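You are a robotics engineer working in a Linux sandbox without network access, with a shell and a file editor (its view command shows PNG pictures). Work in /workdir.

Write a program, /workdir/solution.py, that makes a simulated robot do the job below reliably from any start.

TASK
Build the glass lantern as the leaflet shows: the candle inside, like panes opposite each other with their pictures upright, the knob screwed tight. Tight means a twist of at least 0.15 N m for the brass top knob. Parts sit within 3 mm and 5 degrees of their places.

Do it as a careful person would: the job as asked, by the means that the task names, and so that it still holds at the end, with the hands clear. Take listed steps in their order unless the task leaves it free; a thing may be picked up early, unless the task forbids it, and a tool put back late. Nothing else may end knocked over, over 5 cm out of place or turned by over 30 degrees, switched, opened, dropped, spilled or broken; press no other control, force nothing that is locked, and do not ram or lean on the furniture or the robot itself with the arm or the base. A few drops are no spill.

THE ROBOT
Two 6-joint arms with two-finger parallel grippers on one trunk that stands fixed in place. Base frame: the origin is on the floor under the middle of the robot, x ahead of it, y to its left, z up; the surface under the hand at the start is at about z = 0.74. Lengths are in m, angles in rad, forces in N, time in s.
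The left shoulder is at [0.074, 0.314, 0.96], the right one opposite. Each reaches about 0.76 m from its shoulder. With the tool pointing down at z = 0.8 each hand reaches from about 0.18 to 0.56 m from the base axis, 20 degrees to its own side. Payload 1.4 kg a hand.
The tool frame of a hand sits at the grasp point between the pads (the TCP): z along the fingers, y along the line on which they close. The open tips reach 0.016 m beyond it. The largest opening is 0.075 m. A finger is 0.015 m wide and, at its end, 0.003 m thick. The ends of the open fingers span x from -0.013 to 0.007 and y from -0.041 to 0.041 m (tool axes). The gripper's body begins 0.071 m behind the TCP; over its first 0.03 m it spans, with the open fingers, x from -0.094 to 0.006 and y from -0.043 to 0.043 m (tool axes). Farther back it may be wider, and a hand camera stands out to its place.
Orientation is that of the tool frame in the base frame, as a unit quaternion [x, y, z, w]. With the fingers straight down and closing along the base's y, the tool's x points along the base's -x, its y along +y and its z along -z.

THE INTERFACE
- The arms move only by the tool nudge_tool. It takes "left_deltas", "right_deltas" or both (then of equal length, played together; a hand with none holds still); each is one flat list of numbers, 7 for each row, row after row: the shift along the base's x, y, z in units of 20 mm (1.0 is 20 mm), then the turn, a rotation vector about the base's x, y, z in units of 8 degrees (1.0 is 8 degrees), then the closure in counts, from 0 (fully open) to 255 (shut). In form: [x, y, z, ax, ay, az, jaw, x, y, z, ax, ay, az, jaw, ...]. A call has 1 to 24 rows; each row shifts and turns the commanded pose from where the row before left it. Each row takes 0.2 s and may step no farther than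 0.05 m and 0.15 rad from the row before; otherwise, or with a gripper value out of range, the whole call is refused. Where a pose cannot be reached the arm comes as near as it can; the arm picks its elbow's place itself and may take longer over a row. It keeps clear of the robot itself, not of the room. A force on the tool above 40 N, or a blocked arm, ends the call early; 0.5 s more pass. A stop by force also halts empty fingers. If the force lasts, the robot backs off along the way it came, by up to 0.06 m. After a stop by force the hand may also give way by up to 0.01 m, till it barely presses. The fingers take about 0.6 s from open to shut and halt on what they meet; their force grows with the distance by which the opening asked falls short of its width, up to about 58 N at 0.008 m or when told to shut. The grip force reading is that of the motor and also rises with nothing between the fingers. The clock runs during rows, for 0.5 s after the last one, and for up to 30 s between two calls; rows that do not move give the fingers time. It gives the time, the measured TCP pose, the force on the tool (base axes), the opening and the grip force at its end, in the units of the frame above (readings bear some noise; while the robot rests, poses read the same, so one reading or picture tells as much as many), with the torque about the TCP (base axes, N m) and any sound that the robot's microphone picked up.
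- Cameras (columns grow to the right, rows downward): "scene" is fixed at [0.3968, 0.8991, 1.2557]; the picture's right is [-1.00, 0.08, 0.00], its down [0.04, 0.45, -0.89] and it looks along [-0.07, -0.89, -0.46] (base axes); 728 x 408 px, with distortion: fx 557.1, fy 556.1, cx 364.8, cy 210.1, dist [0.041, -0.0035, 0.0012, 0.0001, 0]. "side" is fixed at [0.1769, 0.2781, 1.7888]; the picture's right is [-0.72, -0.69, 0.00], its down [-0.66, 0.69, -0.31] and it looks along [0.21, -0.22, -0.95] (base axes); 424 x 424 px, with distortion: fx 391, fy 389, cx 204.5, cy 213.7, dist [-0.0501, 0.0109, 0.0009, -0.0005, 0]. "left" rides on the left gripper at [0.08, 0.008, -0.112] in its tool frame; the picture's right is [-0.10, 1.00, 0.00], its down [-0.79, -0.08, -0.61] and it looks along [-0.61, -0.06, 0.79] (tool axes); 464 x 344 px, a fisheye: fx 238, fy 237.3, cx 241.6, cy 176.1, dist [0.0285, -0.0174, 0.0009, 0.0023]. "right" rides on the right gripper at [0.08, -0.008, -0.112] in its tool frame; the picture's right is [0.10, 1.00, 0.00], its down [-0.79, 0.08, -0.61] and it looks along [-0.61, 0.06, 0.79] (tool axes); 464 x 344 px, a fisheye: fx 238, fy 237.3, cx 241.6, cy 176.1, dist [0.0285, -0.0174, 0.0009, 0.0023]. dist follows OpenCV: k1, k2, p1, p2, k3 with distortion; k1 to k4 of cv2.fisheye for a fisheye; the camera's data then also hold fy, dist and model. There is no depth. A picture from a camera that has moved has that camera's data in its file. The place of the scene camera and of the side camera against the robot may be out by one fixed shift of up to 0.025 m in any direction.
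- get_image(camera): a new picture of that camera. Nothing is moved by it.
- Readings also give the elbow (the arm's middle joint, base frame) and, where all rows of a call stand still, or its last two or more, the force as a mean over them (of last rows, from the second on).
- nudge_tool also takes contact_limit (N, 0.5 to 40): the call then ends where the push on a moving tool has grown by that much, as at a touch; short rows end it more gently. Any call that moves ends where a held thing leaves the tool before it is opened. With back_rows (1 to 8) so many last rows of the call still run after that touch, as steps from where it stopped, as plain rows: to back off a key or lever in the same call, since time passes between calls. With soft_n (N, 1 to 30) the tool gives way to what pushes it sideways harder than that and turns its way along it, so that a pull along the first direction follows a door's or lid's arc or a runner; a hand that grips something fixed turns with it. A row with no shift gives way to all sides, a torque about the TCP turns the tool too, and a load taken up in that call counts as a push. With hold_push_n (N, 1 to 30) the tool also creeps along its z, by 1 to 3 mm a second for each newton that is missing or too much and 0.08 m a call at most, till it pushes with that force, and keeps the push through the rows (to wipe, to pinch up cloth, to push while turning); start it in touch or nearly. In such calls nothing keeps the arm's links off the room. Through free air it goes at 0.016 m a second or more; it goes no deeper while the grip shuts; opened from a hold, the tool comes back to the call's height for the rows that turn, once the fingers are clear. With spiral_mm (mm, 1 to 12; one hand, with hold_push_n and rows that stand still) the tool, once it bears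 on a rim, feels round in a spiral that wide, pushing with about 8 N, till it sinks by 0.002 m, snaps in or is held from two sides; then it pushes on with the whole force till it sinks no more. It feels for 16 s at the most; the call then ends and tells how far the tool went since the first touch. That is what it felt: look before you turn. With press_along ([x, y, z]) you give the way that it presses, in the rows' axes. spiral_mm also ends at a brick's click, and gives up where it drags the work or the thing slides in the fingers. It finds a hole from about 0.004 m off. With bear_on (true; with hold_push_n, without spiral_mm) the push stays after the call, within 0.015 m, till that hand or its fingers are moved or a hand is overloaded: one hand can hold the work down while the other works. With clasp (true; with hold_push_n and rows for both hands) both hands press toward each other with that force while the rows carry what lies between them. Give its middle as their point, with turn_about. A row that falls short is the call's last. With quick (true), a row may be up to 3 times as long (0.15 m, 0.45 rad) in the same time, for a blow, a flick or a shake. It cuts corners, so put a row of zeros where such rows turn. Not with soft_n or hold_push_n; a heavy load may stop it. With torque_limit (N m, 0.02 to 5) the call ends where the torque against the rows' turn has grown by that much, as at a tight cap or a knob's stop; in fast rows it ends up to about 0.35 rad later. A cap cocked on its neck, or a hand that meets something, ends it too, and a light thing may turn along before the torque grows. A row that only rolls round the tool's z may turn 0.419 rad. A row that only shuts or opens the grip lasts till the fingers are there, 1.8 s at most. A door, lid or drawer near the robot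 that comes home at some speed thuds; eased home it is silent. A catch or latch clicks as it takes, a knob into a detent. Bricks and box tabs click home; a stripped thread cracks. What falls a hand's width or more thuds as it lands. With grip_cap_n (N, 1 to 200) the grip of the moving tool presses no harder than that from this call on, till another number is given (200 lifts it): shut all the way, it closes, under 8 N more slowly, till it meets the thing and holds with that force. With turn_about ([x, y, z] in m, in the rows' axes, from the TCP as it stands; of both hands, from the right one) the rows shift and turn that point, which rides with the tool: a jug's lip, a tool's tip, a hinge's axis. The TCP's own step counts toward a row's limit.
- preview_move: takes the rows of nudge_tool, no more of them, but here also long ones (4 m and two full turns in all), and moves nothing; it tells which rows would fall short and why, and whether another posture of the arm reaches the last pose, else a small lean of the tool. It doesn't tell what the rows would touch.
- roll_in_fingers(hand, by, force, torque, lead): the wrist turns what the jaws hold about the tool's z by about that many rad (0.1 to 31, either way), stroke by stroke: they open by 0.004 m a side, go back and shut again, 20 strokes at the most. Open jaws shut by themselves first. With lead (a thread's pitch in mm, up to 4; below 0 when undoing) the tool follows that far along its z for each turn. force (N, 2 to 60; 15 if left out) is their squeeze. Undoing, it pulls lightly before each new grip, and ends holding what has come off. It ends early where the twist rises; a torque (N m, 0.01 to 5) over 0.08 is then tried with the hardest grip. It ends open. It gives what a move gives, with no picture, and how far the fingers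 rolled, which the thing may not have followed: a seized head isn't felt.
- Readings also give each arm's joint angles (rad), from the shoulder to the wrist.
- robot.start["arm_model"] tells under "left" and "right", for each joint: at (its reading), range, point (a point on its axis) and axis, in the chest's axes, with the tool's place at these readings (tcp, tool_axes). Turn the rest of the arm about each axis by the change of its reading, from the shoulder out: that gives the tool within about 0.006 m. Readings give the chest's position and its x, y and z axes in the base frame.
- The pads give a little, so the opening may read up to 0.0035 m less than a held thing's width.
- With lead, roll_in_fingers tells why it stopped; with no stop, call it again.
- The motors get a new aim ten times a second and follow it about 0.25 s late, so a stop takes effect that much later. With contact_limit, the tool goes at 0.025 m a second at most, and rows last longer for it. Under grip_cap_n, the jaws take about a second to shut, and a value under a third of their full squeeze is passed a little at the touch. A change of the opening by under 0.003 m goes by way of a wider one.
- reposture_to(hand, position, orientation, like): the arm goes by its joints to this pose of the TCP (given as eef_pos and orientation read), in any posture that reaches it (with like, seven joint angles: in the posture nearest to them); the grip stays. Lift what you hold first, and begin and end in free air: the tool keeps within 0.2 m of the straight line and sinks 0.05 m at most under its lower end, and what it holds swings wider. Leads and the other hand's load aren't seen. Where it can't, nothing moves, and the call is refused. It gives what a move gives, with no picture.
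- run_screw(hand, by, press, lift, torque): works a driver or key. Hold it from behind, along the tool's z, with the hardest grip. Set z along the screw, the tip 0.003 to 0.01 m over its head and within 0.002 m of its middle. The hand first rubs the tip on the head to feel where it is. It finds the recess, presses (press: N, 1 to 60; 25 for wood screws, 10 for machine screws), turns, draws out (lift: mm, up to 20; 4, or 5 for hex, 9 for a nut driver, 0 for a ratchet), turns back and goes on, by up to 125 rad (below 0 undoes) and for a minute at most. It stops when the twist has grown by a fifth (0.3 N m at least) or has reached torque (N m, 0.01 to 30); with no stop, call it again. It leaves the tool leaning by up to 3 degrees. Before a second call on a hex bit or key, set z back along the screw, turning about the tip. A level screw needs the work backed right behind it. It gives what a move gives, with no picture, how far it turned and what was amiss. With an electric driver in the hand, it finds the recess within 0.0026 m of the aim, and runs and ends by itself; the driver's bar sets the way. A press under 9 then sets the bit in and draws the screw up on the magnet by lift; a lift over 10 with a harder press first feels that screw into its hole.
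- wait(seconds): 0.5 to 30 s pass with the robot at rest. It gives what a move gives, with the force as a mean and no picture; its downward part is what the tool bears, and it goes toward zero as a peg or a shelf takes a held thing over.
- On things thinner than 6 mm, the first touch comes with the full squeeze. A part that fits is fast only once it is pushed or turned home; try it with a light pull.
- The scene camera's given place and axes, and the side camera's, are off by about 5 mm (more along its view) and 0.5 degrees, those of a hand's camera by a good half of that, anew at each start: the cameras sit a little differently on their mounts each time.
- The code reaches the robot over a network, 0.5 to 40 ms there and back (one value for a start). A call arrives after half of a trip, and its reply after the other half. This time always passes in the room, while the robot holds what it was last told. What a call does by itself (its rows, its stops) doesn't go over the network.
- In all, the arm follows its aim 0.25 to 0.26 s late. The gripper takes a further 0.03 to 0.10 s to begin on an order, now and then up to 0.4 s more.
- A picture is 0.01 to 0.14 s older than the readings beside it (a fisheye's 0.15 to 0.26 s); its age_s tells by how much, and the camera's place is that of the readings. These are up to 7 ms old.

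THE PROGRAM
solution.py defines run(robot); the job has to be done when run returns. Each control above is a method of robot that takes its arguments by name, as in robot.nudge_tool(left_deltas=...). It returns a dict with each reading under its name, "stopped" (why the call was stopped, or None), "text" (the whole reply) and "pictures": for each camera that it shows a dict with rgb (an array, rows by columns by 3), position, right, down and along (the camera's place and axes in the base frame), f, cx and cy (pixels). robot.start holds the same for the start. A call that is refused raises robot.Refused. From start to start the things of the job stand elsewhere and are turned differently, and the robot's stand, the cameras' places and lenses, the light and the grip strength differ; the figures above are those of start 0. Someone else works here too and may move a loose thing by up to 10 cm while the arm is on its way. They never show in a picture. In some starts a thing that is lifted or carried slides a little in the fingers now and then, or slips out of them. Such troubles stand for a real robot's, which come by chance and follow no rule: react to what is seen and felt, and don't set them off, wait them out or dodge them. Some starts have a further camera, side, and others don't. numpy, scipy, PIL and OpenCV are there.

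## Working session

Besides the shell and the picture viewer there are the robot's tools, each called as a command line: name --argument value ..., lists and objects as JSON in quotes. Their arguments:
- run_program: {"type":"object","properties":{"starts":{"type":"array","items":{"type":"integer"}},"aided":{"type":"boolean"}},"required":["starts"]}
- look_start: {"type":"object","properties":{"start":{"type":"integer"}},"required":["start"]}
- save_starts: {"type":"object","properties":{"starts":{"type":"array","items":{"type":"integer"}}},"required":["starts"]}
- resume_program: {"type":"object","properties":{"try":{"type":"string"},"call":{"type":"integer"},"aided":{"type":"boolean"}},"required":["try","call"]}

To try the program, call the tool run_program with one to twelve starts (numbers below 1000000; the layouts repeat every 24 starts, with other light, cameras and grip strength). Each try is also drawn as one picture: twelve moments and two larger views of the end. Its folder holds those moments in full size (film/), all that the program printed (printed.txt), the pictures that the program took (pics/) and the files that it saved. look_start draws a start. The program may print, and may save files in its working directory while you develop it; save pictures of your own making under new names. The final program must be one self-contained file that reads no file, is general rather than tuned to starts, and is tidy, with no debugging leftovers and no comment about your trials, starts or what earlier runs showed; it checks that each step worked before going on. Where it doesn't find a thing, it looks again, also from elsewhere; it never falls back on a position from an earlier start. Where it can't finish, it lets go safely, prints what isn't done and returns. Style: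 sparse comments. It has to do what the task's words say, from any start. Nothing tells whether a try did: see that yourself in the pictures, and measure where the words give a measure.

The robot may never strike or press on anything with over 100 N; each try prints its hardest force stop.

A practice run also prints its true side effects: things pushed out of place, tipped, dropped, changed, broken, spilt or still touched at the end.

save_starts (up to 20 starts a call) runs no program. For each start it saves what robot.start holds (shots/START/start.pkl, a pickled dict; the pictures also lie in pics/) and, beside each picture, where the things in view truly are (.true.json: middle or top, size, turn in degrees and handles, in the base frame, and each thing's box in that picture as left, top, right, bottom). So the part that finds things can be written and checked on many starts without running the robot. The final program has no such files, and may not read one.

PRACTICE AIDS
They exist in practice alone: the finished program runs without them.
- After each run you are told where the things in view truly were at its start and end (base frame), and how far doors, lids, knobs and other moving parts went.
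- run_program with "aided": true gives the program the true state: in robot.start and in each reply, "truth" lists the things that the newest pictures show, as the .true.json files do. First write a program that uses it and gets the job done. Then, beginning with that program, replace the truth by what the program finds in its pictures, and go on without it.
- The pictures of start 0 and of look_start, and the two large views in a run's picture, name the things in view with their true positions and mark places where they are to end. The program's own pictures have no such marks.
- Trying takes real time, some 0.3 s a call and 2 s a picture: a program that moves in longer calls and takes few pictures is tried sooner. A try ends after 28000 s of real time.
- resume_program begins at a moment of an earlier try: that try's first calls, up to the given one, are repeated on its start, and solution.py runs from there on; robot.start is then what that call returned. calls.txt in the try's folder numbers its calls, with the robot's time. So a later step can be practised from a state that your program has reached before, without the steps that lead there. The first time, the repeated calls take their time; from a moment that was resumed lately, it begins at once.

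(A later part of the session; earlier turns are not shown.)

```bash
cd /workdir && cat src/h_hands.py
```

```text
# ---------------------------------------------------------------- handling

# Width in the jaws, height of the pads, lowest level for the fingers, the way along which they come and go,
# squeeze, and how far above its seat the part first meets the lantern.
Hold = collections.namedtuple('Hold', 'width height lowest approach force entry')
HOLDS = {
    'plinth': Hold(0.044, 0.02, 0.016, 0.028, 45, 0),
    'cup': Hold(0.052, 0.019, 0.0138, 0.028, 45, 0.012),
    'candle': Hold(0.0404, 0.03, 0.0235, 0.028, 40, 0.0205),
    'post': Hold(0.018, 0.1, 0, 0.042, 45, 0.011),
    'pane': Hold(0.003, 0.093, 0, 0.042, 50, 0.131),
    'roof': Hold(0.04, 0.022, 0.0145, 0.028, 45, 0.011),
    'cowl': Hold(0.056, 0.006, 0.0015, 0.024, 45, 0.026),
    'knob': Hold(0.028, 0.0195, 0.006, 0.024, 40, 0.004),
}
PITCHES = (0, -10, 10, -20, 20, -30, 30, -40, 40, -50, 50)
ACROSS = (90, -90, 70, -70, 110, -110, 60, -60, 125, -125, 135, -135, 140, 155, 180)  # for parts that have toppled
WATCHED = ('post', 'pane', 'roof')  # the holding hand's camera shows too little of how these go in
HOVER, LIFT = 0.014, 0.025
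FIRM, IN_JAWS = (0.002, 4e-4, 1.5e-4, 0.004, 0.002, 0.004), (0.003, 4e-4, 0.002, 0.005, 0.04, 0.005)
Plan = collections.namedtuple('Plan', 'cost arm grasp lean start end')


def up(height):
    return shift(0, 0, height)


def lifted(T, height):
    """The shift that lifts a thing out of its place: along its axis if it stands, else straight up."""
    return shift(*height * (T[:3, 2] if lean(T) < 0.2 else Z))


def back(T, distance):
    return T @ shift(0, 0, -distance)


def grasps(thing, pitch):
    """Tool poses in the thing's frame, with the jaws closing along its y; a lying part may be taken with the very tips."""
    hold, R, found = HOLDS[thing.name], ry(rad(pitch)) @ DOWN, []
    height = min(hold.height, thing.shape.bounds[1][2] - 0.012) if lean(thing.pose) > 2.5 else hold.height
    for pad in (0.008, 0.012) if lean(thing.pose) > 1 else (0.008,):
        p = height * Z - R @ [-0.002, 0, pad]
        fingers = apply(pose(R, p), FINGER_RIND[1])
        lift = max(0, hold.lowest - fingers[abs(fingers[:, 0]) < thing.shape.bounds[1][0] + 0.008, 2].min()) * (pitch in PITCHES)
        if thing.name == 'pane':  # the fingers have to fit between the posts
            found += [pose(R, p - (0.022 + 0.00085 * pitch) * X)] * (-40 <= pitch <= 0)
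        elif lift < 0.01:
            found += [pose(R, p + [0, y, lift]) for y in ((-0.048, 0.048) if thing.shape is PLINTH else (0,))]
    return found


def squared(grip, grasp):
    """The grip without what the jaws rule out: the part can only slide and pitch between them."""
    return inv(grasp) @ twist(untwist(grasp @ grip) * [1, 0, 1, 0, 1, 0])


def rolled(T):
    """A round part's pose, turned about its axis so that its y is level."""
    return T @ pose(rz(np.arctan2(T[2, 1], T[2, 0])))


def jaws_for(thing, gap):
    return min(FULL_OPENING, HOLDS[thing.name].width + gap)


def stance(thing, angle):
    """The thing's pose once the jaws have shut, and the opening to start from; a pane can be tipped towards the robot in its slot."""
    level = rz(heading(thing.pose))
    T = pose(level @ rx(rad(angle) * np.sign(level[0, 1])), thing.pose[:3, 3]) if thing.name == 'pane' else thing.pose
    return T, jaws_for(thing, 0.016 + 0.24 * norm((T - thing.pose)[:3, 2]))


class Hands(Bench):
    """Picking parts up and putting them down, by sight."""

    def holder(self, thing):
        return next((arm for arm in self.arms if arm.held is thing), None)

    def rise(self, thing):
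        """How far the thing has to be lifted to come free."""
        aboard = thing is not self.plinth and abs(apply(inv(self.plinth.pose), thing.middle)[:2]).max() < 0.07
        return max(LIFT, aboard * (HOLDS[thing.name].entry + HOVER))

    def best_turn(self, arm, thing, T, jaw, grasp, rise):
        """The turn of the thing's pose T that suits the grasp best, and its cost."""
        options, hand, approach = [], Hand(jaw), HOLDS[thing.name].approach
        for S in turns(thing.shape.folds):
            tool = T @ S @ grasp
            q = arm.solve(tool)
            slack = leeway(q)
            if slack > 0.02:
                slack = min(slack, leeway(arm.solve(lifted(T, rise) @ tool)), leeway(arm.solve(back(tool, approach))))
            if slack > 0.02:
                options.append((0.02 / slack + 0.05 * abs(q[5]) + 2 * abs(tool[2, 1]), T @ S, tool))
        best = np.inf, None
        for cost, U, tool in sorted(options, key=lambda item: item[0]):
            if cost + 0.2 < best[0] and self.clearance(arm, arm.solve(tool), hand, thing) > 0:
                gap = min(self.clearance(arm, arm.solve(P), hand, thing) for P in (up(0.01) @ tool, back(tool, approach)))
                if gap > 0.002 and cost + 0.002 / min(gap, 0.01) < best[0]:
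                    best = cost + 0.002 / min(gap, 0.01), U
        return best

    def plan(self, thing, goal, rise, pitches=PITCHES, arms=None):
        """The best way for one arm to take the thing from where it is to the goal, or None."""
        best, hull = Plan(np.inf, *[None] * 5), apply(thing.pose, thing.shape.hull)
        sunk = -min(0, hull[:, 2].min() - TABLE, self.boards[1].distance(hull).min())
        angles = (0, 3, 5, 7) if thing.name == 'pane' else (0,)
        ends = [np.eye(4)] + [end_for_end(POST)] * (thing.shape is POST and lean(thing.pose) > 1)
        for angle, pitch, arm, flip in itertools.product(angles, pitches, arms or self.arms, ends):
            cost, (T, jaw) = abs(pitch) / 60 + angle / 30, stance(thing, angle)
            T = rolled(T) if thing.shape.folds > 4 and lean(T) > 0.1 else T @ flip
            for grasp in grasps(thing, pitch) if cost + 0.5 < best.cost else ():
                first, start = self.best_turn(arm, thing, up(sunk) @ T, jaw, grasp, self.rise(thing))
                if cost + first < best.cost:
                    last, end = self.best_turn(arm, thing, goal, jaws_for(thing, 0.016), grasp, rise)
                    best = min(best, Plan(cost + first + last, arm, grasp, angle, start, end), key=lambda plan: plan.cost)
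        return best if best.arm else None

    @staticmethod
    def close_in(arm, tool, distance):
        """Brings the open fingers along their own direction to this pose."""
        arm.settle(back(tool, distance), 0.0015)
        arm.engaged = True
        arm.settle(back(tool, 0.012), 0.0015)
        arm.slide(tool, 0.004)
        arm.settle(tool)

    def pick(self, thing, plan):
        """Takes the thing as planned, unless it turns out to lie otherwise."""
        arm, hold = plan.arm, HOLDS[thing.name]
        flip = end_for_end(thing.shape) if thing.pose[:3, 2] @ plan.start[:3, 2] < 0 else np.eye(4)
        planned = thing.pose = aligned(thing.pose @ flip, plan.start, thing.shape.folds)
        tool, arm.jaw = plan.start @ plan.grasp, stance(thing, plan.lean)[1]
        stations = [back(plan.grasp, d) for d in (0.07, 0.055) if leeway(arm.solve(back(tool, d))) > 0.01][:1]
        stations.append(back(plan.grasp, min(0.03, hold.approach)))
        if thing.name == 'pane':  # edge on, it would hardly show
            stations = [shift(0, -0.055 * np.sign(planned[0, 1]), 0) @ back(plan.grasp, hold.approach)]
        for station in stations:
            self.travel(arm, stance(thing, plan.lean)[0] @ station)
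            if not self.resight(thing, [arm.look()]):
                thing.lose('is not where it was')
            off = untwist(inv(planned) @ thing.pose)
            if norm(off[:3]) > 0.008 or norm(off[3:]) > 0.15:
                return
        start, arm.jaw = stance(thing, plan.lean)
        tool, lift = start @ plan.grasp, lifted(start, self.rise(thing))
        arm.line(tool, lift @ tool, 0.01)
        if thing.name == 'pane':
            self.travel(arm, back(tool, hold.approach))
        self.close_in(arm, tool, hold.approach if thing.name == 'pane' else 0.024)
        arm.set_jaw(0, grip_cap_n=hold.force)
        arm.set_jaw(0)
        if not -0.0045 < arm.opening - hold.width < 0.003 or arm.opening < 4e-4:
            self.let_go(arm, jaws_for(thing, 0.03))
            thing.lose('was missed')
        arm.held, arm.grip, arm.width = thing, squared(inv(arm.tool()) @ start, plan.grasp), arm.opening
        arm.plan = plan._replace(start=arm.tool() @ arm.grip)
        if not arm.slide(lift @ arm.tool(), 0.005):
            raise Trouble('the %s could not be lifted' % thing.name)
        if thing.name not in WATCHED:
            self.sight_held(arm, [arm.look()], True)

    def sight_held(self, arm, views, fresh=False):
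        """Refits the held part; only a clearly better match, with enough of the part in sight, counts as a slip."""
        thing, tool = arm.held, arm.tool()
        last, start, others = tool @ arm.grip, tool @ squared(arm.grip, arm.plan.grasp), self.others(thing)
        fit = Fit(views, thing.shape, start, IN_JAWS if fresh and len(views) > 1 else FIRM, 4, others, last)
        usual, count = (0, 0) if fresh else (arm.sighted.match, arm.sighted.count)
        if not fresh:
            kept = Fit(views, thing.shape, last, FIXED, 1, others)
            fit = fit if fit.match > max(kept.match + 0.06, 0.75 * usual) and fit.count > 0.55 * count else kept
        if fresh or fit.match < 0.85 * usual:
            slips = [(0, 0, 0), (0.004, 0, 0), (-0.004, 0, 0), (0, 0.005, 0), (0, -0.004, 0), (0, 0, 0.07), (0, 0, -0.07)]
            slips += [(x, z, a) for x in (-0.006, 0.006) for z in (0, 0.01) for a in (-0.15, 0, 0.15)] * int(fit.match < 0.4)
            seeds = [tool @ twist([x, 0, z, 0, a, 0]) @ arm.grip for x, z, a in slips]
            best = max((Fit(views, thing.shape, start, IN_JAWS, 8, others, seed) for seed in seeds), key=lambda fit: fit.match)
            doubt = 0.07 + 0.6 / np.sqrt(best.count + 1) + 0.4 * min(0.2, norm(untwist(inv(start) @ best.pose)[3:]))
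            if best.match > max(fit.match + doubt, 0.75 * usual) and best.count > max(0.7 * fit.count, 0.55 * count):
                fit = best
        if fresh and thing.name in ('post', 'pane'):  # their long edges tell nothing of a slide along them
            best = max((Fit(views, thing.shape, fit.pose @ up(-z), IN_JAWS, 4, others) for z in (0.007, 0.014, 0.021, 0.028)), key=lambda fit: fit.match)
            fit = best if best.match > fit.match + 0.05 and best.count > 0.7 * fit.count and len(views) > 1 else fit
        arm.grip, arm.sighted, thing.pose = inv(tool) @ fit.pose, fit if fresh else arm.sighted, fit.pose
        return fit

    @staticmethod
    def let_go(arm, opening):
        arm.held = None
        arm.set_jaw(opening)
        ways = [back(arm.tool(), distance) for distance in (0.045, 0.037, 0.03, 0.022, 0.01)]
        arm.slide(next((T for T in ways if leeway(arm.solve(T)) > 0.01), ways[-1]), 0.008)
        arm.engaged = False

    def disengage(self):
        """Takes each hand that holds nothing off whatever its fingers are around."""
        for arm in self.arms:
            if arm.engaged and not arm.held:
                self.let_go(arm, min(FULL_OPENING, arm.opening + 0.014))

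    def set_down(self, arm, goal):
        """Puts the held part down on a level surface, or into the rack, where it feels for its slot."""
        thing, racked = arm.held, self.boards[0].distance(goal[:3, 3])[0] < 0.003
        self.travel(arm, up(LIFT) @ goal @ inv(arm.grip))
        if not racked:
            self.sight_held(arm, [arm.look()], thing.name in WATCHED)
        for aside in sorted(grid(0.004 * racked, 0.002), key=norm):
            tool, hover = shift(*aside) @ goal @ inv(arm.grip), up(LIFT if racked else 0.008)
            arm.slide(hover @ tool, 0.01, aside.any())
            arm.settle(hover @ tool)
            arm.slide(up(-0.003) @ tool, 0.003, contact_limit=16)
            if (arm.tool() - tool)[2, 3] < 0.008:
                break
        self.let_go(arm, jaws_for(thing, 0.012))
        rocks = thing.shape.folds > 4 and lean(goal) > 0.1
        thing.pose = settled(thing.shape, goal) if rocks else goal
        if not (self.inspect(thing) if rocks else self.resight(thing, [arm.look()])):
            thing.lose('is not where it was put')
```

```bash
cd /workdir && cat src/j_job.py
```

```text
# ---------------------------------------------------------------- the job

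YAWS = rad(np.arange(0, 90, 15))
SLANT = 14


class Builder(Fitter):
    def reach(self, arm, thing, T, pitches):
        """How easily the arm brings the thing down to T, with only the trunk in its way."""
        def ease(tool):
            gap = self.fixtures[0].distance(apply(back(tool, hold.approach), HAND_RIND)).min() - 0.007
            return min(15 * gap, *(leeway(arm.solve(up(h) @ tool)) for h in (0, max(hold.entry + HOVER, hold.approach))))

        hold = HOLDS[thing.name]
        return max(ease(T @ S @ grasps(thing, pitch)[0]) - abs(pitch) / 400 for pitch in pitches for S in turns(thing.shape.folds))

    def stroke(self, x, y):
        """How far a hand could turn above the knob of a lantern that stood here."""
        above, grasp = shift(x, y, TABLE + THREAD + HOLDS['knob'].approach) @ KNOB_SEAT, grasps(self.knob, 0)[0]
        runs = (itertools.groupby(2 * [leeway(arm.solve(above @ S @ grasp)) > 0.04 for S in turns(18)]) for arm in self.arms)
        return max(sum(run) for _, run in itertools.chain(*runs)) * np.pi / 9

    def in_way(self, thing, site):
        """How far the thing keeps from the plinth's edge, were the plinth at the site."""
        outline = apply(inv(site) @ thing.pose, thing.shape.rind)[:, :2]
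        return abs(outline).max(1).min() - 0.07

    def sites(self):
        """Places for the lantern with room around them and within easy reach, the best first."""
        found, small, stroke = [], [self.cup, self.candle, self.cowl, self.knob], functools.cache(self.stroke)
        for x, y, yaw in itertools.product(np.arange(0.25, 0.44, 0.015), np.arange(-0.09, 0.22, 0.015), YAWS):
            T = pose(rz(yaw), [x, y, TABLE])
            room = min(0.03, apply(T, PLINTH.hull)[:, 0].min() - self.depth[0] + 0.015, self.in_way(self.roof, T))
            room = min([room] + [self.in_way(board, T) for board in self.boards if room > 0.008])
            if room > 0.008 and stroke(x, y):
                ease = min(self.reach(self.left, self.panes[0], T @ seat, PITCHES[:1] + PITCHES[1:8:2]) for seat in PANE_SEATS)
                ease = min(ease, self.reach(self.right, self.roof, T @ ROOF_SEAT, (0, -20, 20)), 0.2)
                ease += min(0, 10 * ease) + 0.05 * min(stroke(x, y), 3)
                crowd = [thing for thing in small if self.in_way(thing, T) < 0.022]
                ease += 0.15 * np.sin(2 * yaw)  # set corner first, all walls face the watching hand
                found.append((ease + 2 * room - 0.03 * len(crowd) - 0.03 * norm((T - self.plinth.pose)[:3, 3]), crowd, T))
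        return sorted(found, key=lambda item: -item[0])

    def spots(self, thing, site):
        """Free level places for a part, those that both arms reach best first."""
        found, radius = [], 0.07 if thing.shape is POST else thing.shape.bounds[1][0]
        for x, y in itertools.product(np.arange(self.depth[0] + radius + 0.025, 0.56, 0.02), np.arange(-0.45, 0.3, 0.02)):
            place = np.array([x, y, TABLE + 0.011])
            rack, board = (board.distance(place - 0.005 * Z)[0] for board in self.boards)
            inside = (self.boards[1].shape.bounds[1] - abs(apply(inv(self.boards[1].pose), place)))[:2].min()
            room = min(other.distance(place + 0.008 * Z)[0] for other in self.things + self.fixtures[1:] if other is not thing)
            room = min(room, rack, abs(apply(inv(site), place)[:2]).max() - 0.09, board + 0.01 if inside < 0 else inside + 0.02) - radius
            if room > 0.022:
                cost = max(np.hypot(x - 0.06, y - 0.3), np.hypot(x - 0.06, y + 0.3)) - min(room, 0.05)
                found.append((cost, shift(x, y, TABLE + 0.012 * (inside > 0))))
        return [T for _, T in sorted(found, key=lambda item: item[0])]

    def fetch(self, thing, goal, rise, pitches=PITCHES):
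        """Picks the thing up with a grasp that suits the goal too, or returns None if there is no such grasp."""
        for arm in self.arms:
            if arm.held not in (None, thing):
                self.set_down(arm, arm.plan.start)
        for _ in range(5):
            if arm := self.holder(thing):
                askew = thing.shape.folds > 4 and norm(untwist(arm.grip @ arm.plan.grasp) * [1, 1, 1, 0.05, 0.05, 0.05]) > 0.007
                grasp = up(0.003) @ inv(arm.grip) if askew else arm.plan.grasp
                end = self.best_turn(arm, thing, goal, jaws_for(thing, 0.016), grasp, rise)[1]
                return None if end is None else arm.plan._replace(end=end)
            plan = self.plan(thing, goal, rise, pitches)
            if plan is None:
                return None
            self.pick(thing, plan)
        raise Trouble('the %s keeps moving' % thing.name)

    def stage(self, thing, site, suits=lambda: True):
        """Moves the thing to a free spot: one that suits, or else one from which more can be done.

        The hand cannot lie flat enough for a full quarter turn, so a toppled part is let go at a slant and rocks the rest of the way."""
        def slanted(degrees):
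            return [T @ S @ tipped(thing.shape, degrees) for T in spots[::3] for S in turns(8)]

        def rises():
            return thing.shape.folds > 4 and bool(self.plan(thing, thing.pose, LIFT))

        spots = [T for T in self.spots(thing, site) if norm((T - thing.pose)[:3, 3]) > 0.05]
        spots, rounds = spots[:20] + spots[20::max(1, len(spots) // 40)], []
        toppled, inverted = lean(thing.pose) > 1, lean(thing.pose) > 2.5
        if rises() or thing.shape.folds > 4 and self.holder(thing):
            rounds += [(spots, PITCHES, suits), (spots, PITCHES, None)] * (not toppled) + [(slanted(SLANT), PITCHES, None)]
        if toppled:
            rounds += [(slanted(88)[:80], ACROSS, None)] * (inverted and thing in (self.cup, self.cowl))  # narrow rims
            rounds += [(slanted(90 + SLANT * inverted), ACROSS, lambda: rises() or suits())] + [(slanted(180), ACROSS, None)] * inverted
        for goals, pitches, good in rounds:
            for T in goals:
                thing.pose, was = settled(thing.shape, T), thing.pose
                worthwhile, thing.pose = not good or good(), was
                plan = worthwhile and self.fetch(thing, T, LIFT, pitches)
                if plan:
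                    return self.set_down(plan.arm, plan.end)
        raise Trouble('there is no way to carry the %s' % thing.name)

    def place_plinth(self):
        """Clears a site and moves the plinth there; both arms then take their bearings on it."""
        sites, options = self.sites(), []
        for yaw in YAWS:
            for worth, crowd, site in [option for option in sites if abs(heading(option[2]) - yaw) < 0.01][:8]:
                if self.plan(self.plinth, site, LIFT) and (cost := self.choose_sides(site)[0]) < 50:
                    options.append((worth - 0.03 * cost, crowd, site))
                    break
        if not options:
            raise Trouble('there is no place for the lantern')
        _, crowd, site = max(options, key=lambda option: option[0])
        for thing in crowd:
            self.stage(thing, site)
        plan = self.fetch(self.plinth, site, LIFT)
        if plan is None:
            raise Trouble('there is no way to carry the plinth')
        self.set_down(plan.arm, plan.end)
        for view in self.look_at(self.left, [self.plinth], 0.26, 3) + self.look_at(self.right, [self.plinth], 0.26, 2):
            view.place()
            fit = search([view], PLINTH, [self.plinth.pose], 0.01, [0.01] * 3 + [0.05] * 3, self.others(self.plinth))
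            if fit.match > 0.75:
                self.calibration.add(view, self.plinth, fit)
        cost, self.sides = self.choose_sides(self.plinth.pose)
        if cost > 50:
            raise Trouble('not all sides of the plinth can be reached')
        self.placed = True

    def bring(self, thing, seat):
        """Picks the part up for its seat, by way of free spots where one grasp will not do."""
        pitches = (0,) if thing is self.knob else PITCHES + (60, -60, 70, -70) * (thing.shape is POST)
        task = thing, self.plinth.pose @ seat, HOLDS[thing.name].entry + HOVER, pitches
        for _ in range(4):
            plan = self.fetch(*task)
            if plan:
                return plan
            self.stage(thing, self.plinth.pose, lambda: self.plan(*task))
        raise Trouble('there is no way to carry the %s' % thing.name)

    def fit_in(self, thing, seat):
        seat = aligned(seat, inv(self.plinth.pose) @ thing.pose, thing.shape.folds)
        if self.sits(thing, seat):
            self.proven += (thing,)
        else:
            if thing.name in ('pane', 'roof'):
                self.true_walls()
            thing.seat, plan = None, self.bring(thing, seat)
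            arm, seat = plan.arm, aligned(seat, inv(self.plinth.pose) @ plan.end, thing.shape.folds)
            if not self.insert(arm, seat):
                if thing.shape.folds > 4:
                    self.stage(thing, self.plinth.pose)
                raise Trouble('the %s would not go in' % thing.name)
            self.proven = ()
            if thing is not self.knob:
                self.let_go(arm, jaws_for(thing, 0.012))
                thing.pose = self.plinth.pose @ seat
                if not self.sits(thing, seat, [arm.look()] + [arm.other.look() for _ in range(thing.name in WATCHED)]):
                    thing.lose('does not sit in its place')
        thing.seat, thing.pose = seat, self.plinth.pose @ seat
        if thing is self.knob:
            self.screw()
        thing.done = True

    def choose_sides(self, site):
        """The cost and the seats of the easiest way to set the panes: like ones opposite, the one nearer the watching hand last."""
        def cost(order):
            hiding = sum((site @ PANE_SEATS[k])[1, 3] - site[1, 3] for i, k in enumerate(order) if (k + 2) % 4 in order[:i])
            return sum(plans[i][k].cost if plans[i][k] else 100 for i, k in enumerate(order)) + 10 * hiding

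        things, self.things = self.things, []
        plans = [[self.plan(pane, site @ seat, HOLDS['pane'].entry + HOVER) for seat in PANE_SEATS] for pane in self.panes]
        self.things = things
        best = min((order for order in itertools.permutations(range(4))
                    if len({(pane.shape, k % 2) for pane, k in zip(self.panes, order)}) == 2), key=cost)
        return cost(best), [PANE_SEATS[k] for k in best]

    def agenda(self):
        """The leaflet's steps, in their order, each until it is done: what it is called and how it goes."""
        while not self.surveyed:
            yield 'finding the parts', self.survey
        while not self.placed:
            yield 'the plinth', self.place_plinth
        parts = [(self.cup, CUP_SEAT), (self.candle, CANDLE_SEAT), *zip(self.posts, POST_SEATS), *zip(self.panes, self.sides),
                 (self.roof, ROOF_SEAT), (self.cowl, COWL_SEAT), (self.knob, KNOB_SEAT @ up(THREAD))]
        while todo := [(thing, seat) for thing, seat in parts if not thing.done]:
            yield 'the ' + todo[0][0].name, functools.partial(self.fit_in, *todo[0])

    def attempt(self, step):
        """Looks for whatever has gone astray, then takes the step."""
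        self.disengage()
        loose = [thing for thing in self.things if thing.seat is None and thing.name not in ('post', 'pane') and not self.holder(thing)]
        for arm in self.arms:
            for thing in loose * (arm.bumped and not (arm.held and arm.held.name in WATCHED)):  # one of them may have been moved
                thing.lost |= norm(thing.middle - arm.tool()[:3, 3]) < 0.22
            arm.bumped = False
        for thing in self.things:
            if thing.lost:
                self.find(thing)
                self.set_plinth(self.plinth.pose)
        step()

    def build(self):
        """Works through the agenda; returns what could not be done, if anything."""
        failures = collections.Counter()
        for name, step in self.agenda():
            try:
                self.attempt(step)
            except Exception as trouble:
                failures.update([name, (name, str(trouble))])
                if failures[name] > 7 or failures[name, str(trouble)] > 3:
                    return '%s and all steps after it, as %s' % (name, trouble)
                print('Trying again: %s.' % trouble)

    def withdraw(self):
        """Puts back whatever is still held and takes the hands away."""
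        for arm in sorted(self.arms, key=lambda arm: arm.held is not None):
            try:
                self.disengage()
                if arm.held:
                    self.set_down(arm, arm.plan.start)
                self.park(arm)
            except Exception as trouble:
                print('The %s hand is not clear: %s.' % (arm.name, trouble))


def run(robot):
    builder = Builder(robot)
    undone = builder.build()
    builder.withdraw()
    print('Not done: %s.' % undone if undone else 'The lantern is built and its knob is tight.')
```

```bash
cd /workdir && cat src/i_fit.py
```

```text
# ---------------------------------------------------------------- fitting parts in

POST_SEATS = [S @ shift(0.05, 0.05, 0.026) for S in turns(4)]
PANE_SEATS = [S @ shift(0, 0.05, 0.026) for S in turns(4)]
CUP_SEAT, CANDLE_SEAT, ROOF_SEAT, COWL_SEAT, KNOB_SEAT = (up(z) for z in (0.014, 0.0175, 0.146, 0.178, 0.194))
THREAD, PITCH = 0.006, 0.001
TIGHT = 0.23  # N m beyond the running friction, well over the 0.15 asked for
Work = collections.namedtuple('Work', 'match quality parts drift debug')


class Fitter(Hands):
    """Lowering a held part into its seat, steered by what the cameras see of both."""

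    work_match, proven = 1, ()

    def seated(self):
        return [thing for thing in self.things if thing.seat is not None]

    def set_plinth(self, T):
        self.plinth.pose = T
        for thing in self.seated():
            thing.pose = T @ thing.seat @ thing.play

    def supports(self, thing, seat):
        """The loose parts of the lantern into or onto which this one goes."""
        if thing.name in ('pane', 'roof'):
            return [post for post in self.seated() if post.name == 'post' and norm((post.seat - seat)[:2, 3]) < 0.08]
        return [self.roof] if thing.name in ('cowl', 'knob') else []

    def target(self, thing, seat):
        """The seat's pose, shifted and turned as the tops of its supports stand."""
        supports = self.supports(thing, seat)
        if not supports:
            return self.plinth.pose @ seat
        due, found = (np.array([apply(inv(seat) @ part.seat @ (part.play if loose else np.eye(4)), part.shape.bounds[1] * Z)
                                for part in supports]) for loose in (False, True))
        turn = np.median(np.cross(due, found - due)[:, 2] / ((due[:, :2] ** 2).sum(1) + 5e-5))
        return self.plinth.pose @ seat @ pose(rz(turn), np.median(found - due, 0) * [1, 1, 0])

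    def fit_work(self, views, reach, seed=np.eye(4)):
        """One fit of the lantern and its loose parts; a second view may be out of line with the first."""
        was, centre = self.plinth.pose, self.plinth.middle + 0.1 * Z
        base = Link(blend(was, up(TABLE - was[2, 3]) @ levelled(was), 0.2), [0.002, 0.002, 7e-4, 0.004, 0.004, 0.015], seed @ was)
        parts = {self.plinth: [base]}
        for thing in self.seated():
            if thing.name in ('post', 'roof'):
                parts[thing] = [base, Link(thing.seat @ blend(thing.play, np.eye(4), 0.2), [4e-4, 4e-4, 2e-4, 0.004, 0.004, 0.02])]
        if self.roof in parts and self.cowl.seat is not None:
            parts[self.cowl] = parts[self.roof] + [Link(inv(self.roof.seat) @ self.cowl.seat, [3e-4] * 2 + [1e-4] * 4)]
        drift = [Link(shift(*centre), [0.002] * 3 + [0.008] * 3), Link(shift(*-centre))]
        tie = {self.roof: [Link(self.roof.pose, IN_JAWS)]} if views[0].arm.held is self.roof else {}  # held, it hides most of the lantern
        sights = [(view, thing.shape, drift * (view is not views[0]) + links, self.others(thing))
                  for view in views for thing, links in (parts | tie).items()]
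        matches, counts = (values.reshape(len(views), -1)[:, :len(parts)] for values in adjust(sights, reach)[:2])
        quality = dict(zip(parts, ((matches * counts).sum(0) + 5) / (counts.sum(0) + 10)))
        return Work((matches * counts).sum() / (counts.sum() + 10), quality, parts, drift[0].pose @ drift[1].pose, (sights, matches, counts))

    def sight_work(self, views, fresh=False):
        """Corrects the lantern's pose by the pictures, from several starts if need be; gives how well its parts show."""
        work = self.fit_work(views, 4)
        if fresh or work.match < 0.85 * self.work_match:
            starts = [(8, np.eye(4))] + [(5, shift(*0.005 * S[:3, 0])) for S in turns(6 * (work.match < 0.7))]
            best = max((self.fit_work(views, *start) for start in starts), key=lambda work: work.match)
            work = best if best.match > work.match + 0.02 else work
            self.work_match = work.match
        self.debug = work.debug
        if max(work.quality[self.plinth], work.quality.get(self.roof, 0)) < 0.45:
            self.plinth.lose('is not where it was')
        for thing, links in list(work.parts.items())[1:]:
            if work.quality[thing] > 0.4:
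                thing.play = functools.reduce(np.matmul, [link.pose for link in links[1:]], inv(thing.seat))
        self.set_plinth(work.parts[self.plinth][0].pose)
        for view in views[1:]:
            view.place(inv(work.drift) @ view.drift)
            view.arm.drift = view.drift
        return work.quality

    def watch(self, holder, seat):
        """Brings the free hand to where it sees the held part and its supports from the side."""
        arm, thing = holder.other, holder.held
        lowest, hover = holder.solve(self.plinth.pose @ seat @ inv(holder.grip)), holder.q
        across, hand = holder.tool()[:3, 1], Hand(FULL_OPENING)
        worth = (lambda way: 1) if thing is self.roof else (lambda way: abs(way @ across))
        arm.jaw, places = FULL_OPENING, self.viewpoints(arm, self.supports(thing, seat) + [thing], (0.24, 0.28, 0.33), (10, 22, 34), worth)
        places = (T for T in places if min([self.clearance(arm, arm.solve(T), hand, alone=False) for holder.q in np.linspace(lowest, hover, 4)]) > 0.015)
        for T in itertools.islice(places, 5):
            with contextlib.suppress(Trouble):
                return self.travel(arm, T, alone=False)
        raise Trouble('the %s cannot be watched' % thing.name)

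    def offset(self, arm, seat, first=False, fresh=False):
        """Looks at the held part and the lantern; gives how the part lies against its seat."""
        thing = arm.held
        views = [arm.look()] + [arm.other.look() for _ in range(thing.name in WATCHED)]
        if first and thing is self.roof:
            self.sight_held(arm, views[:1], True)
        quality = self.sight_work(views, first)
        for support in self.supports(thing, seat) if thing is not self.roof else ():
            faint = quality[support] < 0.3 and support not in self.proven
            if faint and filling(views, support.shape, support.pose, others=self.others(support))[0] < 0.35:
                support.done = False
                raise Trouble('the %s does not show in its place' % support.name)
        if self.sight_held(arm, views, fresh).match < 0.4 and fresh:
            raise Trouble('the %s does not show in the fingers' % thing.name)
        return untwist(inv(self.target(thing, seat)) @ thing.pose)

    def over(self, arm, seat, place):
        """The tool pose that holds the part at a place relative to its seat."""
        return self.target(arm.held, seat) @ shift(*place) @ inv(arm.grip)

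    def align(self, arm, seat, aside):
        """Brings the held part just above its entry, set aside along the line of sight, where the pictures tell least."""
        watched, height = arm.held.name in WATCHED, HOLDS[arm.held.name].entry + 0.005
        self.offset(arm, seat, True, watched)
        miss = aside * unit((inv(self.target(arm.held, seat)) @ arm.tool())[:3, 0] * [1, 1, 0])
        for k in range(4):
            arm.settle(self.over(arm, seat, miss + height * Z), 8e-4, arm.grip[:3, 3])
            off = self.offset(arm, seat, False, watched)
            if norm(off[:2] - miss[:2]) < 0.001 + 1e-4 * k and norm(off[3:]) < 0.012 + 0.003 * k:
                break
        return miss

    def lower(self, arm, seat, miss, attempt):
        """Lowers the held part by stages; tells whether it went home."""
        entry, loose = HOLDS[arm.held.name].entry, arm.held is self.candle
        levels = [entry - depth for depth in (0.007, 0.018, 0.07, 0.105) if entry > depth] + [-0.001 if loose else -0.005]
        for level in levels:
            if level < entry - 0.04:  # near their feet the posts cannot give way
                arm.slide(self.plinth.pose @ seat @ up(level) @ inv(arm.grip), 0.004, level < 0, contact_limit=16)
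            else:
                arm.slide(self.over(arm, seat, miss + level * Z), 0.002 if level > entry - 0.02 else 0.004, level != levels[0], contact_limit=16)
            if arm.held is self.knob:
                return self.caught(arm)
            if loose and level == levels[1] and (inv(self.target(arm.held, seat)) @ arm.held.pose)[2, 3] < 0.008:  # nothing centres it
                arm.settle(self.over(arm, seat, level * Z), 5e-4, arm.grip[:3, 3])
            off = self.offset(arm, seat)
            if off[2] < 0.015 < entry - 0.04:  # drawn out again, a pane could take a post along
                return True
            if not -0.0035 < off[2] < max(level + 0.0065, min(0.005, 0.6 * entry + 4e-4 * attempt)) or norm(off[3:5]) > 0.06:
                return False
        return True

    def insert(self, arm, seat):
        """Takes the held part to its seat; tells whether it went home."""
        thing, entry = arm.held, HOLDS[arm.held.name].entry
        places = [self.over(arm, seat, (entry + HOVER + h * (thing.name in WATCHED)) * Z) for h in (0.02, 0.015, 0.01, 0.005, 0)]
        self.travel(arm, next((T for T in places if leeway(arm.solve(T)) > 0.01), places[-1]))  # the part may have slid down
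        if thing.name in WATCHED:
            self.watch(arm, seat)
        for attempt, aside in enumerate((0, 0, 0.0012, -0.0012, 0.002, -0.002)):
            miss, home = self.align(arm, seat, aside), False
            try:
                home = self.lower(arm, seat, miss, attempt)
            finally:
                if arm.held and not home:
                    rise = entry + 0.008 - (inv(self.target(thing, seat)) @ arm.tool(arm.goal) @ arm.grip)[2, 3]
                    arm.slide(shift(*rise * self.plinth.pose[:3, 2]) @ arm.tool(arm.goal), 0.004, loaded=True)
            if home:
                return True
        return False

    def misfit(self, thing, seat, views):
        """How the part lies against a seat, or None if it does not show there."""
        self.sight_work(views)
        due, views = self.target(thing, seat), views[-1:] if thing.name == 'pane' else views
        fit = Fit(views, thing.shape, due, [0.002] * 3 + [0.02] * 3, 5, self.others(thing))
        filled = filling(views, thing.shape, due, others=self.others(thing))[0] > 0.5
        if fit.count and fit.match > (0.2 if filled and thing is self.knob else 0.4):
            return untwist(inv(due) @ fit.pose)
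        return np.zeros(6) if filled and thing.name == 'pane' else None

    def sits(self, thing, seat, views=()):
        """Whether a part that no hand holds sits in a seat: by these views, or else as seen from two sides."""
        slack = THREAD * Z * (thing is self.knob)
        if norm((self.plinth.pose @ seat - thing.pose)[:3, 3]) > 0.01 or self.holder(thing):
            return False
        for again in (False, True):
            views = self.look_at(self.nearest_arm(thing), [thing], 0.2, 2) if again else views
            off = self.misfit(thing, seat, views) if views else None
            if off is not None and norm((abs(off[:3]) - slack).clip(0)) < 0.0025 + 5e-4 * again and norm(off[3:5]) < rad(4 + again):
                return True
        return False

    def leaning_pane(self):
        """A seated pane that has tipped over in the sockets' play, together with its posts, if there is one."""
        def match(pane, angle):
            tipped = self.plinth.pose @ pane.seat @ pose(rx(angle)) @ inv(pane.seat)
            fits = [Fit(views, POST, tipped @ post.seat, [0.001, 0.001, 5e-4, 0.006, 0.006, 0.02], 4, self.others(post))
                    for post in self.supports(pane, pane.seat)]
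            return sum(fit.match * fit.count for fit in fits) / (sum(fit.count for fit in fits) + 10)

        views = self.look_at(self.right if self.left.held else self.left, self.posts, 0.24, 2)
        if not views:
            return None
        self.sight_work(views, True)
        gains = {pane: max(match(pane, angle) for angle in (-0.1, -0.07, 0.07, 0.1)) - match(pane, 0) for pane in self.panes if pane.done}
        return max(gains, key=gains.get) if max(gains.values()) > 0.05 else None

    def true_walls(self):
        """Sets leaning walls upright by closing the fingers loosely around their panes."""
        for _ in range(3 * any(pane.done for pane in self.panes)):
            pane = self.leaning_pane()
            plan = pane and self.plan(pane, pane.pose, 0, arms=[arm for arm in self.arms if not arm.held])
            if not plan:
                return
            arm, tool, distance = plan.arm, self.plinth.pose @ aligned(pane.seat, inv(self.plinth.pose) @ plan.start, 2) @ plan.grasp, HOLDS['pane'].approach
            arm.jaw = 0.045
            self.travel(arm, back(tool, distance))
            self.close_in(arm, tool, distance)
            for opening in (0.025, 0.012, 0.005):
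                arm.set_jaw(opening)
            self.let_go(arm, 0.015)

    # ---- the knob

    def caught(self, arm):
        """Whether the knob has taken the thread, so that the roof follows a light pull."""
        def heights():
            view = arm.look()
            roof = max((Fit([view], ROOF, self.roof.pose, [0.002] * 3 + [0.01] * 3, 4, self.others(self.roof), up(z) @ self.roof.pose)
                        for z in (0, 0.003)), key=lambda fit: fit.match)
            return np.array([arm.tool()[2, 3], roof.pose[2, 3]])

        down, low = arm.tool(arm.goal), heights()
        while (rise := arm.tool()[2, 3] - low[0]) < 0.0025 and arm.tool(arm.goal)[2, 3] < low[0] + 0.008:
            arm.slide(up(max(0.0015, low[0] + 0.002 - arm.tool(arm.goal)[2, 3])) @ arm.tool(arm.goal), 0.003, loaded=True)
        follows = (heights() - low)[1] > 0.5 * rise
        if follows:
            arm.slide(down, 0.003, loaded=True)
        return follows

    def screw(self):
        """Runs the knob down its thread stroke by stroke and tightens it."""
        knob, grasp = self.knob, grasps(self.knob, 0)[0]

        def at(angle):
            return self.target(knob, knob.seat) @ pose(rz(-angle), -5e-4 * Z) @ grasp

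        def turn(a, b, step, **options):
            return arm.follow([arm.solve(at(angle)) for angle in np.linspace(a, b, int(abs(b - a) / step) + 2)[1:]], True, **options)

        def nearest():
            return min(np.linspace(first, last, 100), key=lambda angle: norm(arm.solve(at(angle)) - arm.q))

        arm = self.holder(knob)
        if arm is None:
            arm, knob.seat = max(itertools.product(self.arms, [knob.seat @ S for S in turns(12)]),
                                 key=lambda pair: leeway(pair[0].solve(back(self.plinth.pose @ pair[1] @ grasp, 0.02))))
        first, last = (max([0] + list(itertools.takewhile(lambda a: leeway(arm.solve(at(way * a))) > 0.06, np.arange(0.1, 4, 0.1)))) * way
                       for way in (-1, 1))
        gripping, arm.held, running = arm.held is knob, None, []
        if not gripping:
            arm.jaw = jaws_for(knob, 0.02)
            self.travel(arm, back(at(0), HOLDS['knob'].approach))
            self.sight_work([arm.look()], True)
            self.close_in(arm, at(0), 0.02)
        for _ in range(int(2 * np.pi * THREAD / PITCH * 1.6 / max(last - first, 0.5)) + 2):
            free = not gripping or turn(nearest(), last, 0.08, rest=0, torque_limit=0.12)
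            running += [arm.torque[2]] * (free and gripping)
            arm.set_jaw(jaws_for(knob, 0.014))
            turn(nearest(), first, 0.14)
            arm.settle(at(first))
            off = self.misfit(knob, knob.seat, [arm.look()])
            if off is None:
                self.let_go(arm, FULL_OPENING)
                knob.lose('does not show between the fingers')
            knob.seat = knob.seat @ up(off[2])
            home, gripping, twists = not free and knob.seat[2, 3] < KNOB_SEAT[2, 3] + 0.0018, True, [0]
            arm.settle(at(first))
            arm.set_jaw(0, grip_cap_n=50 if home else 20)
            for angle in np.arange(first, min(last, first + 1.2), 0.04) if home else ():
                turn(angle, angle + 0.04, 0.04, rest=3)
                twists.append(arm.torque[2] - np.median(running or [0.05]))
                if np.mean(twists[-2:]) > TIGHT:
                    return self.let_go(arm, jaws_for(knob, 0.02))
        self.let_go(arm, FULL_OPENING)
        raise Trouble('the knob does not come tight')
```

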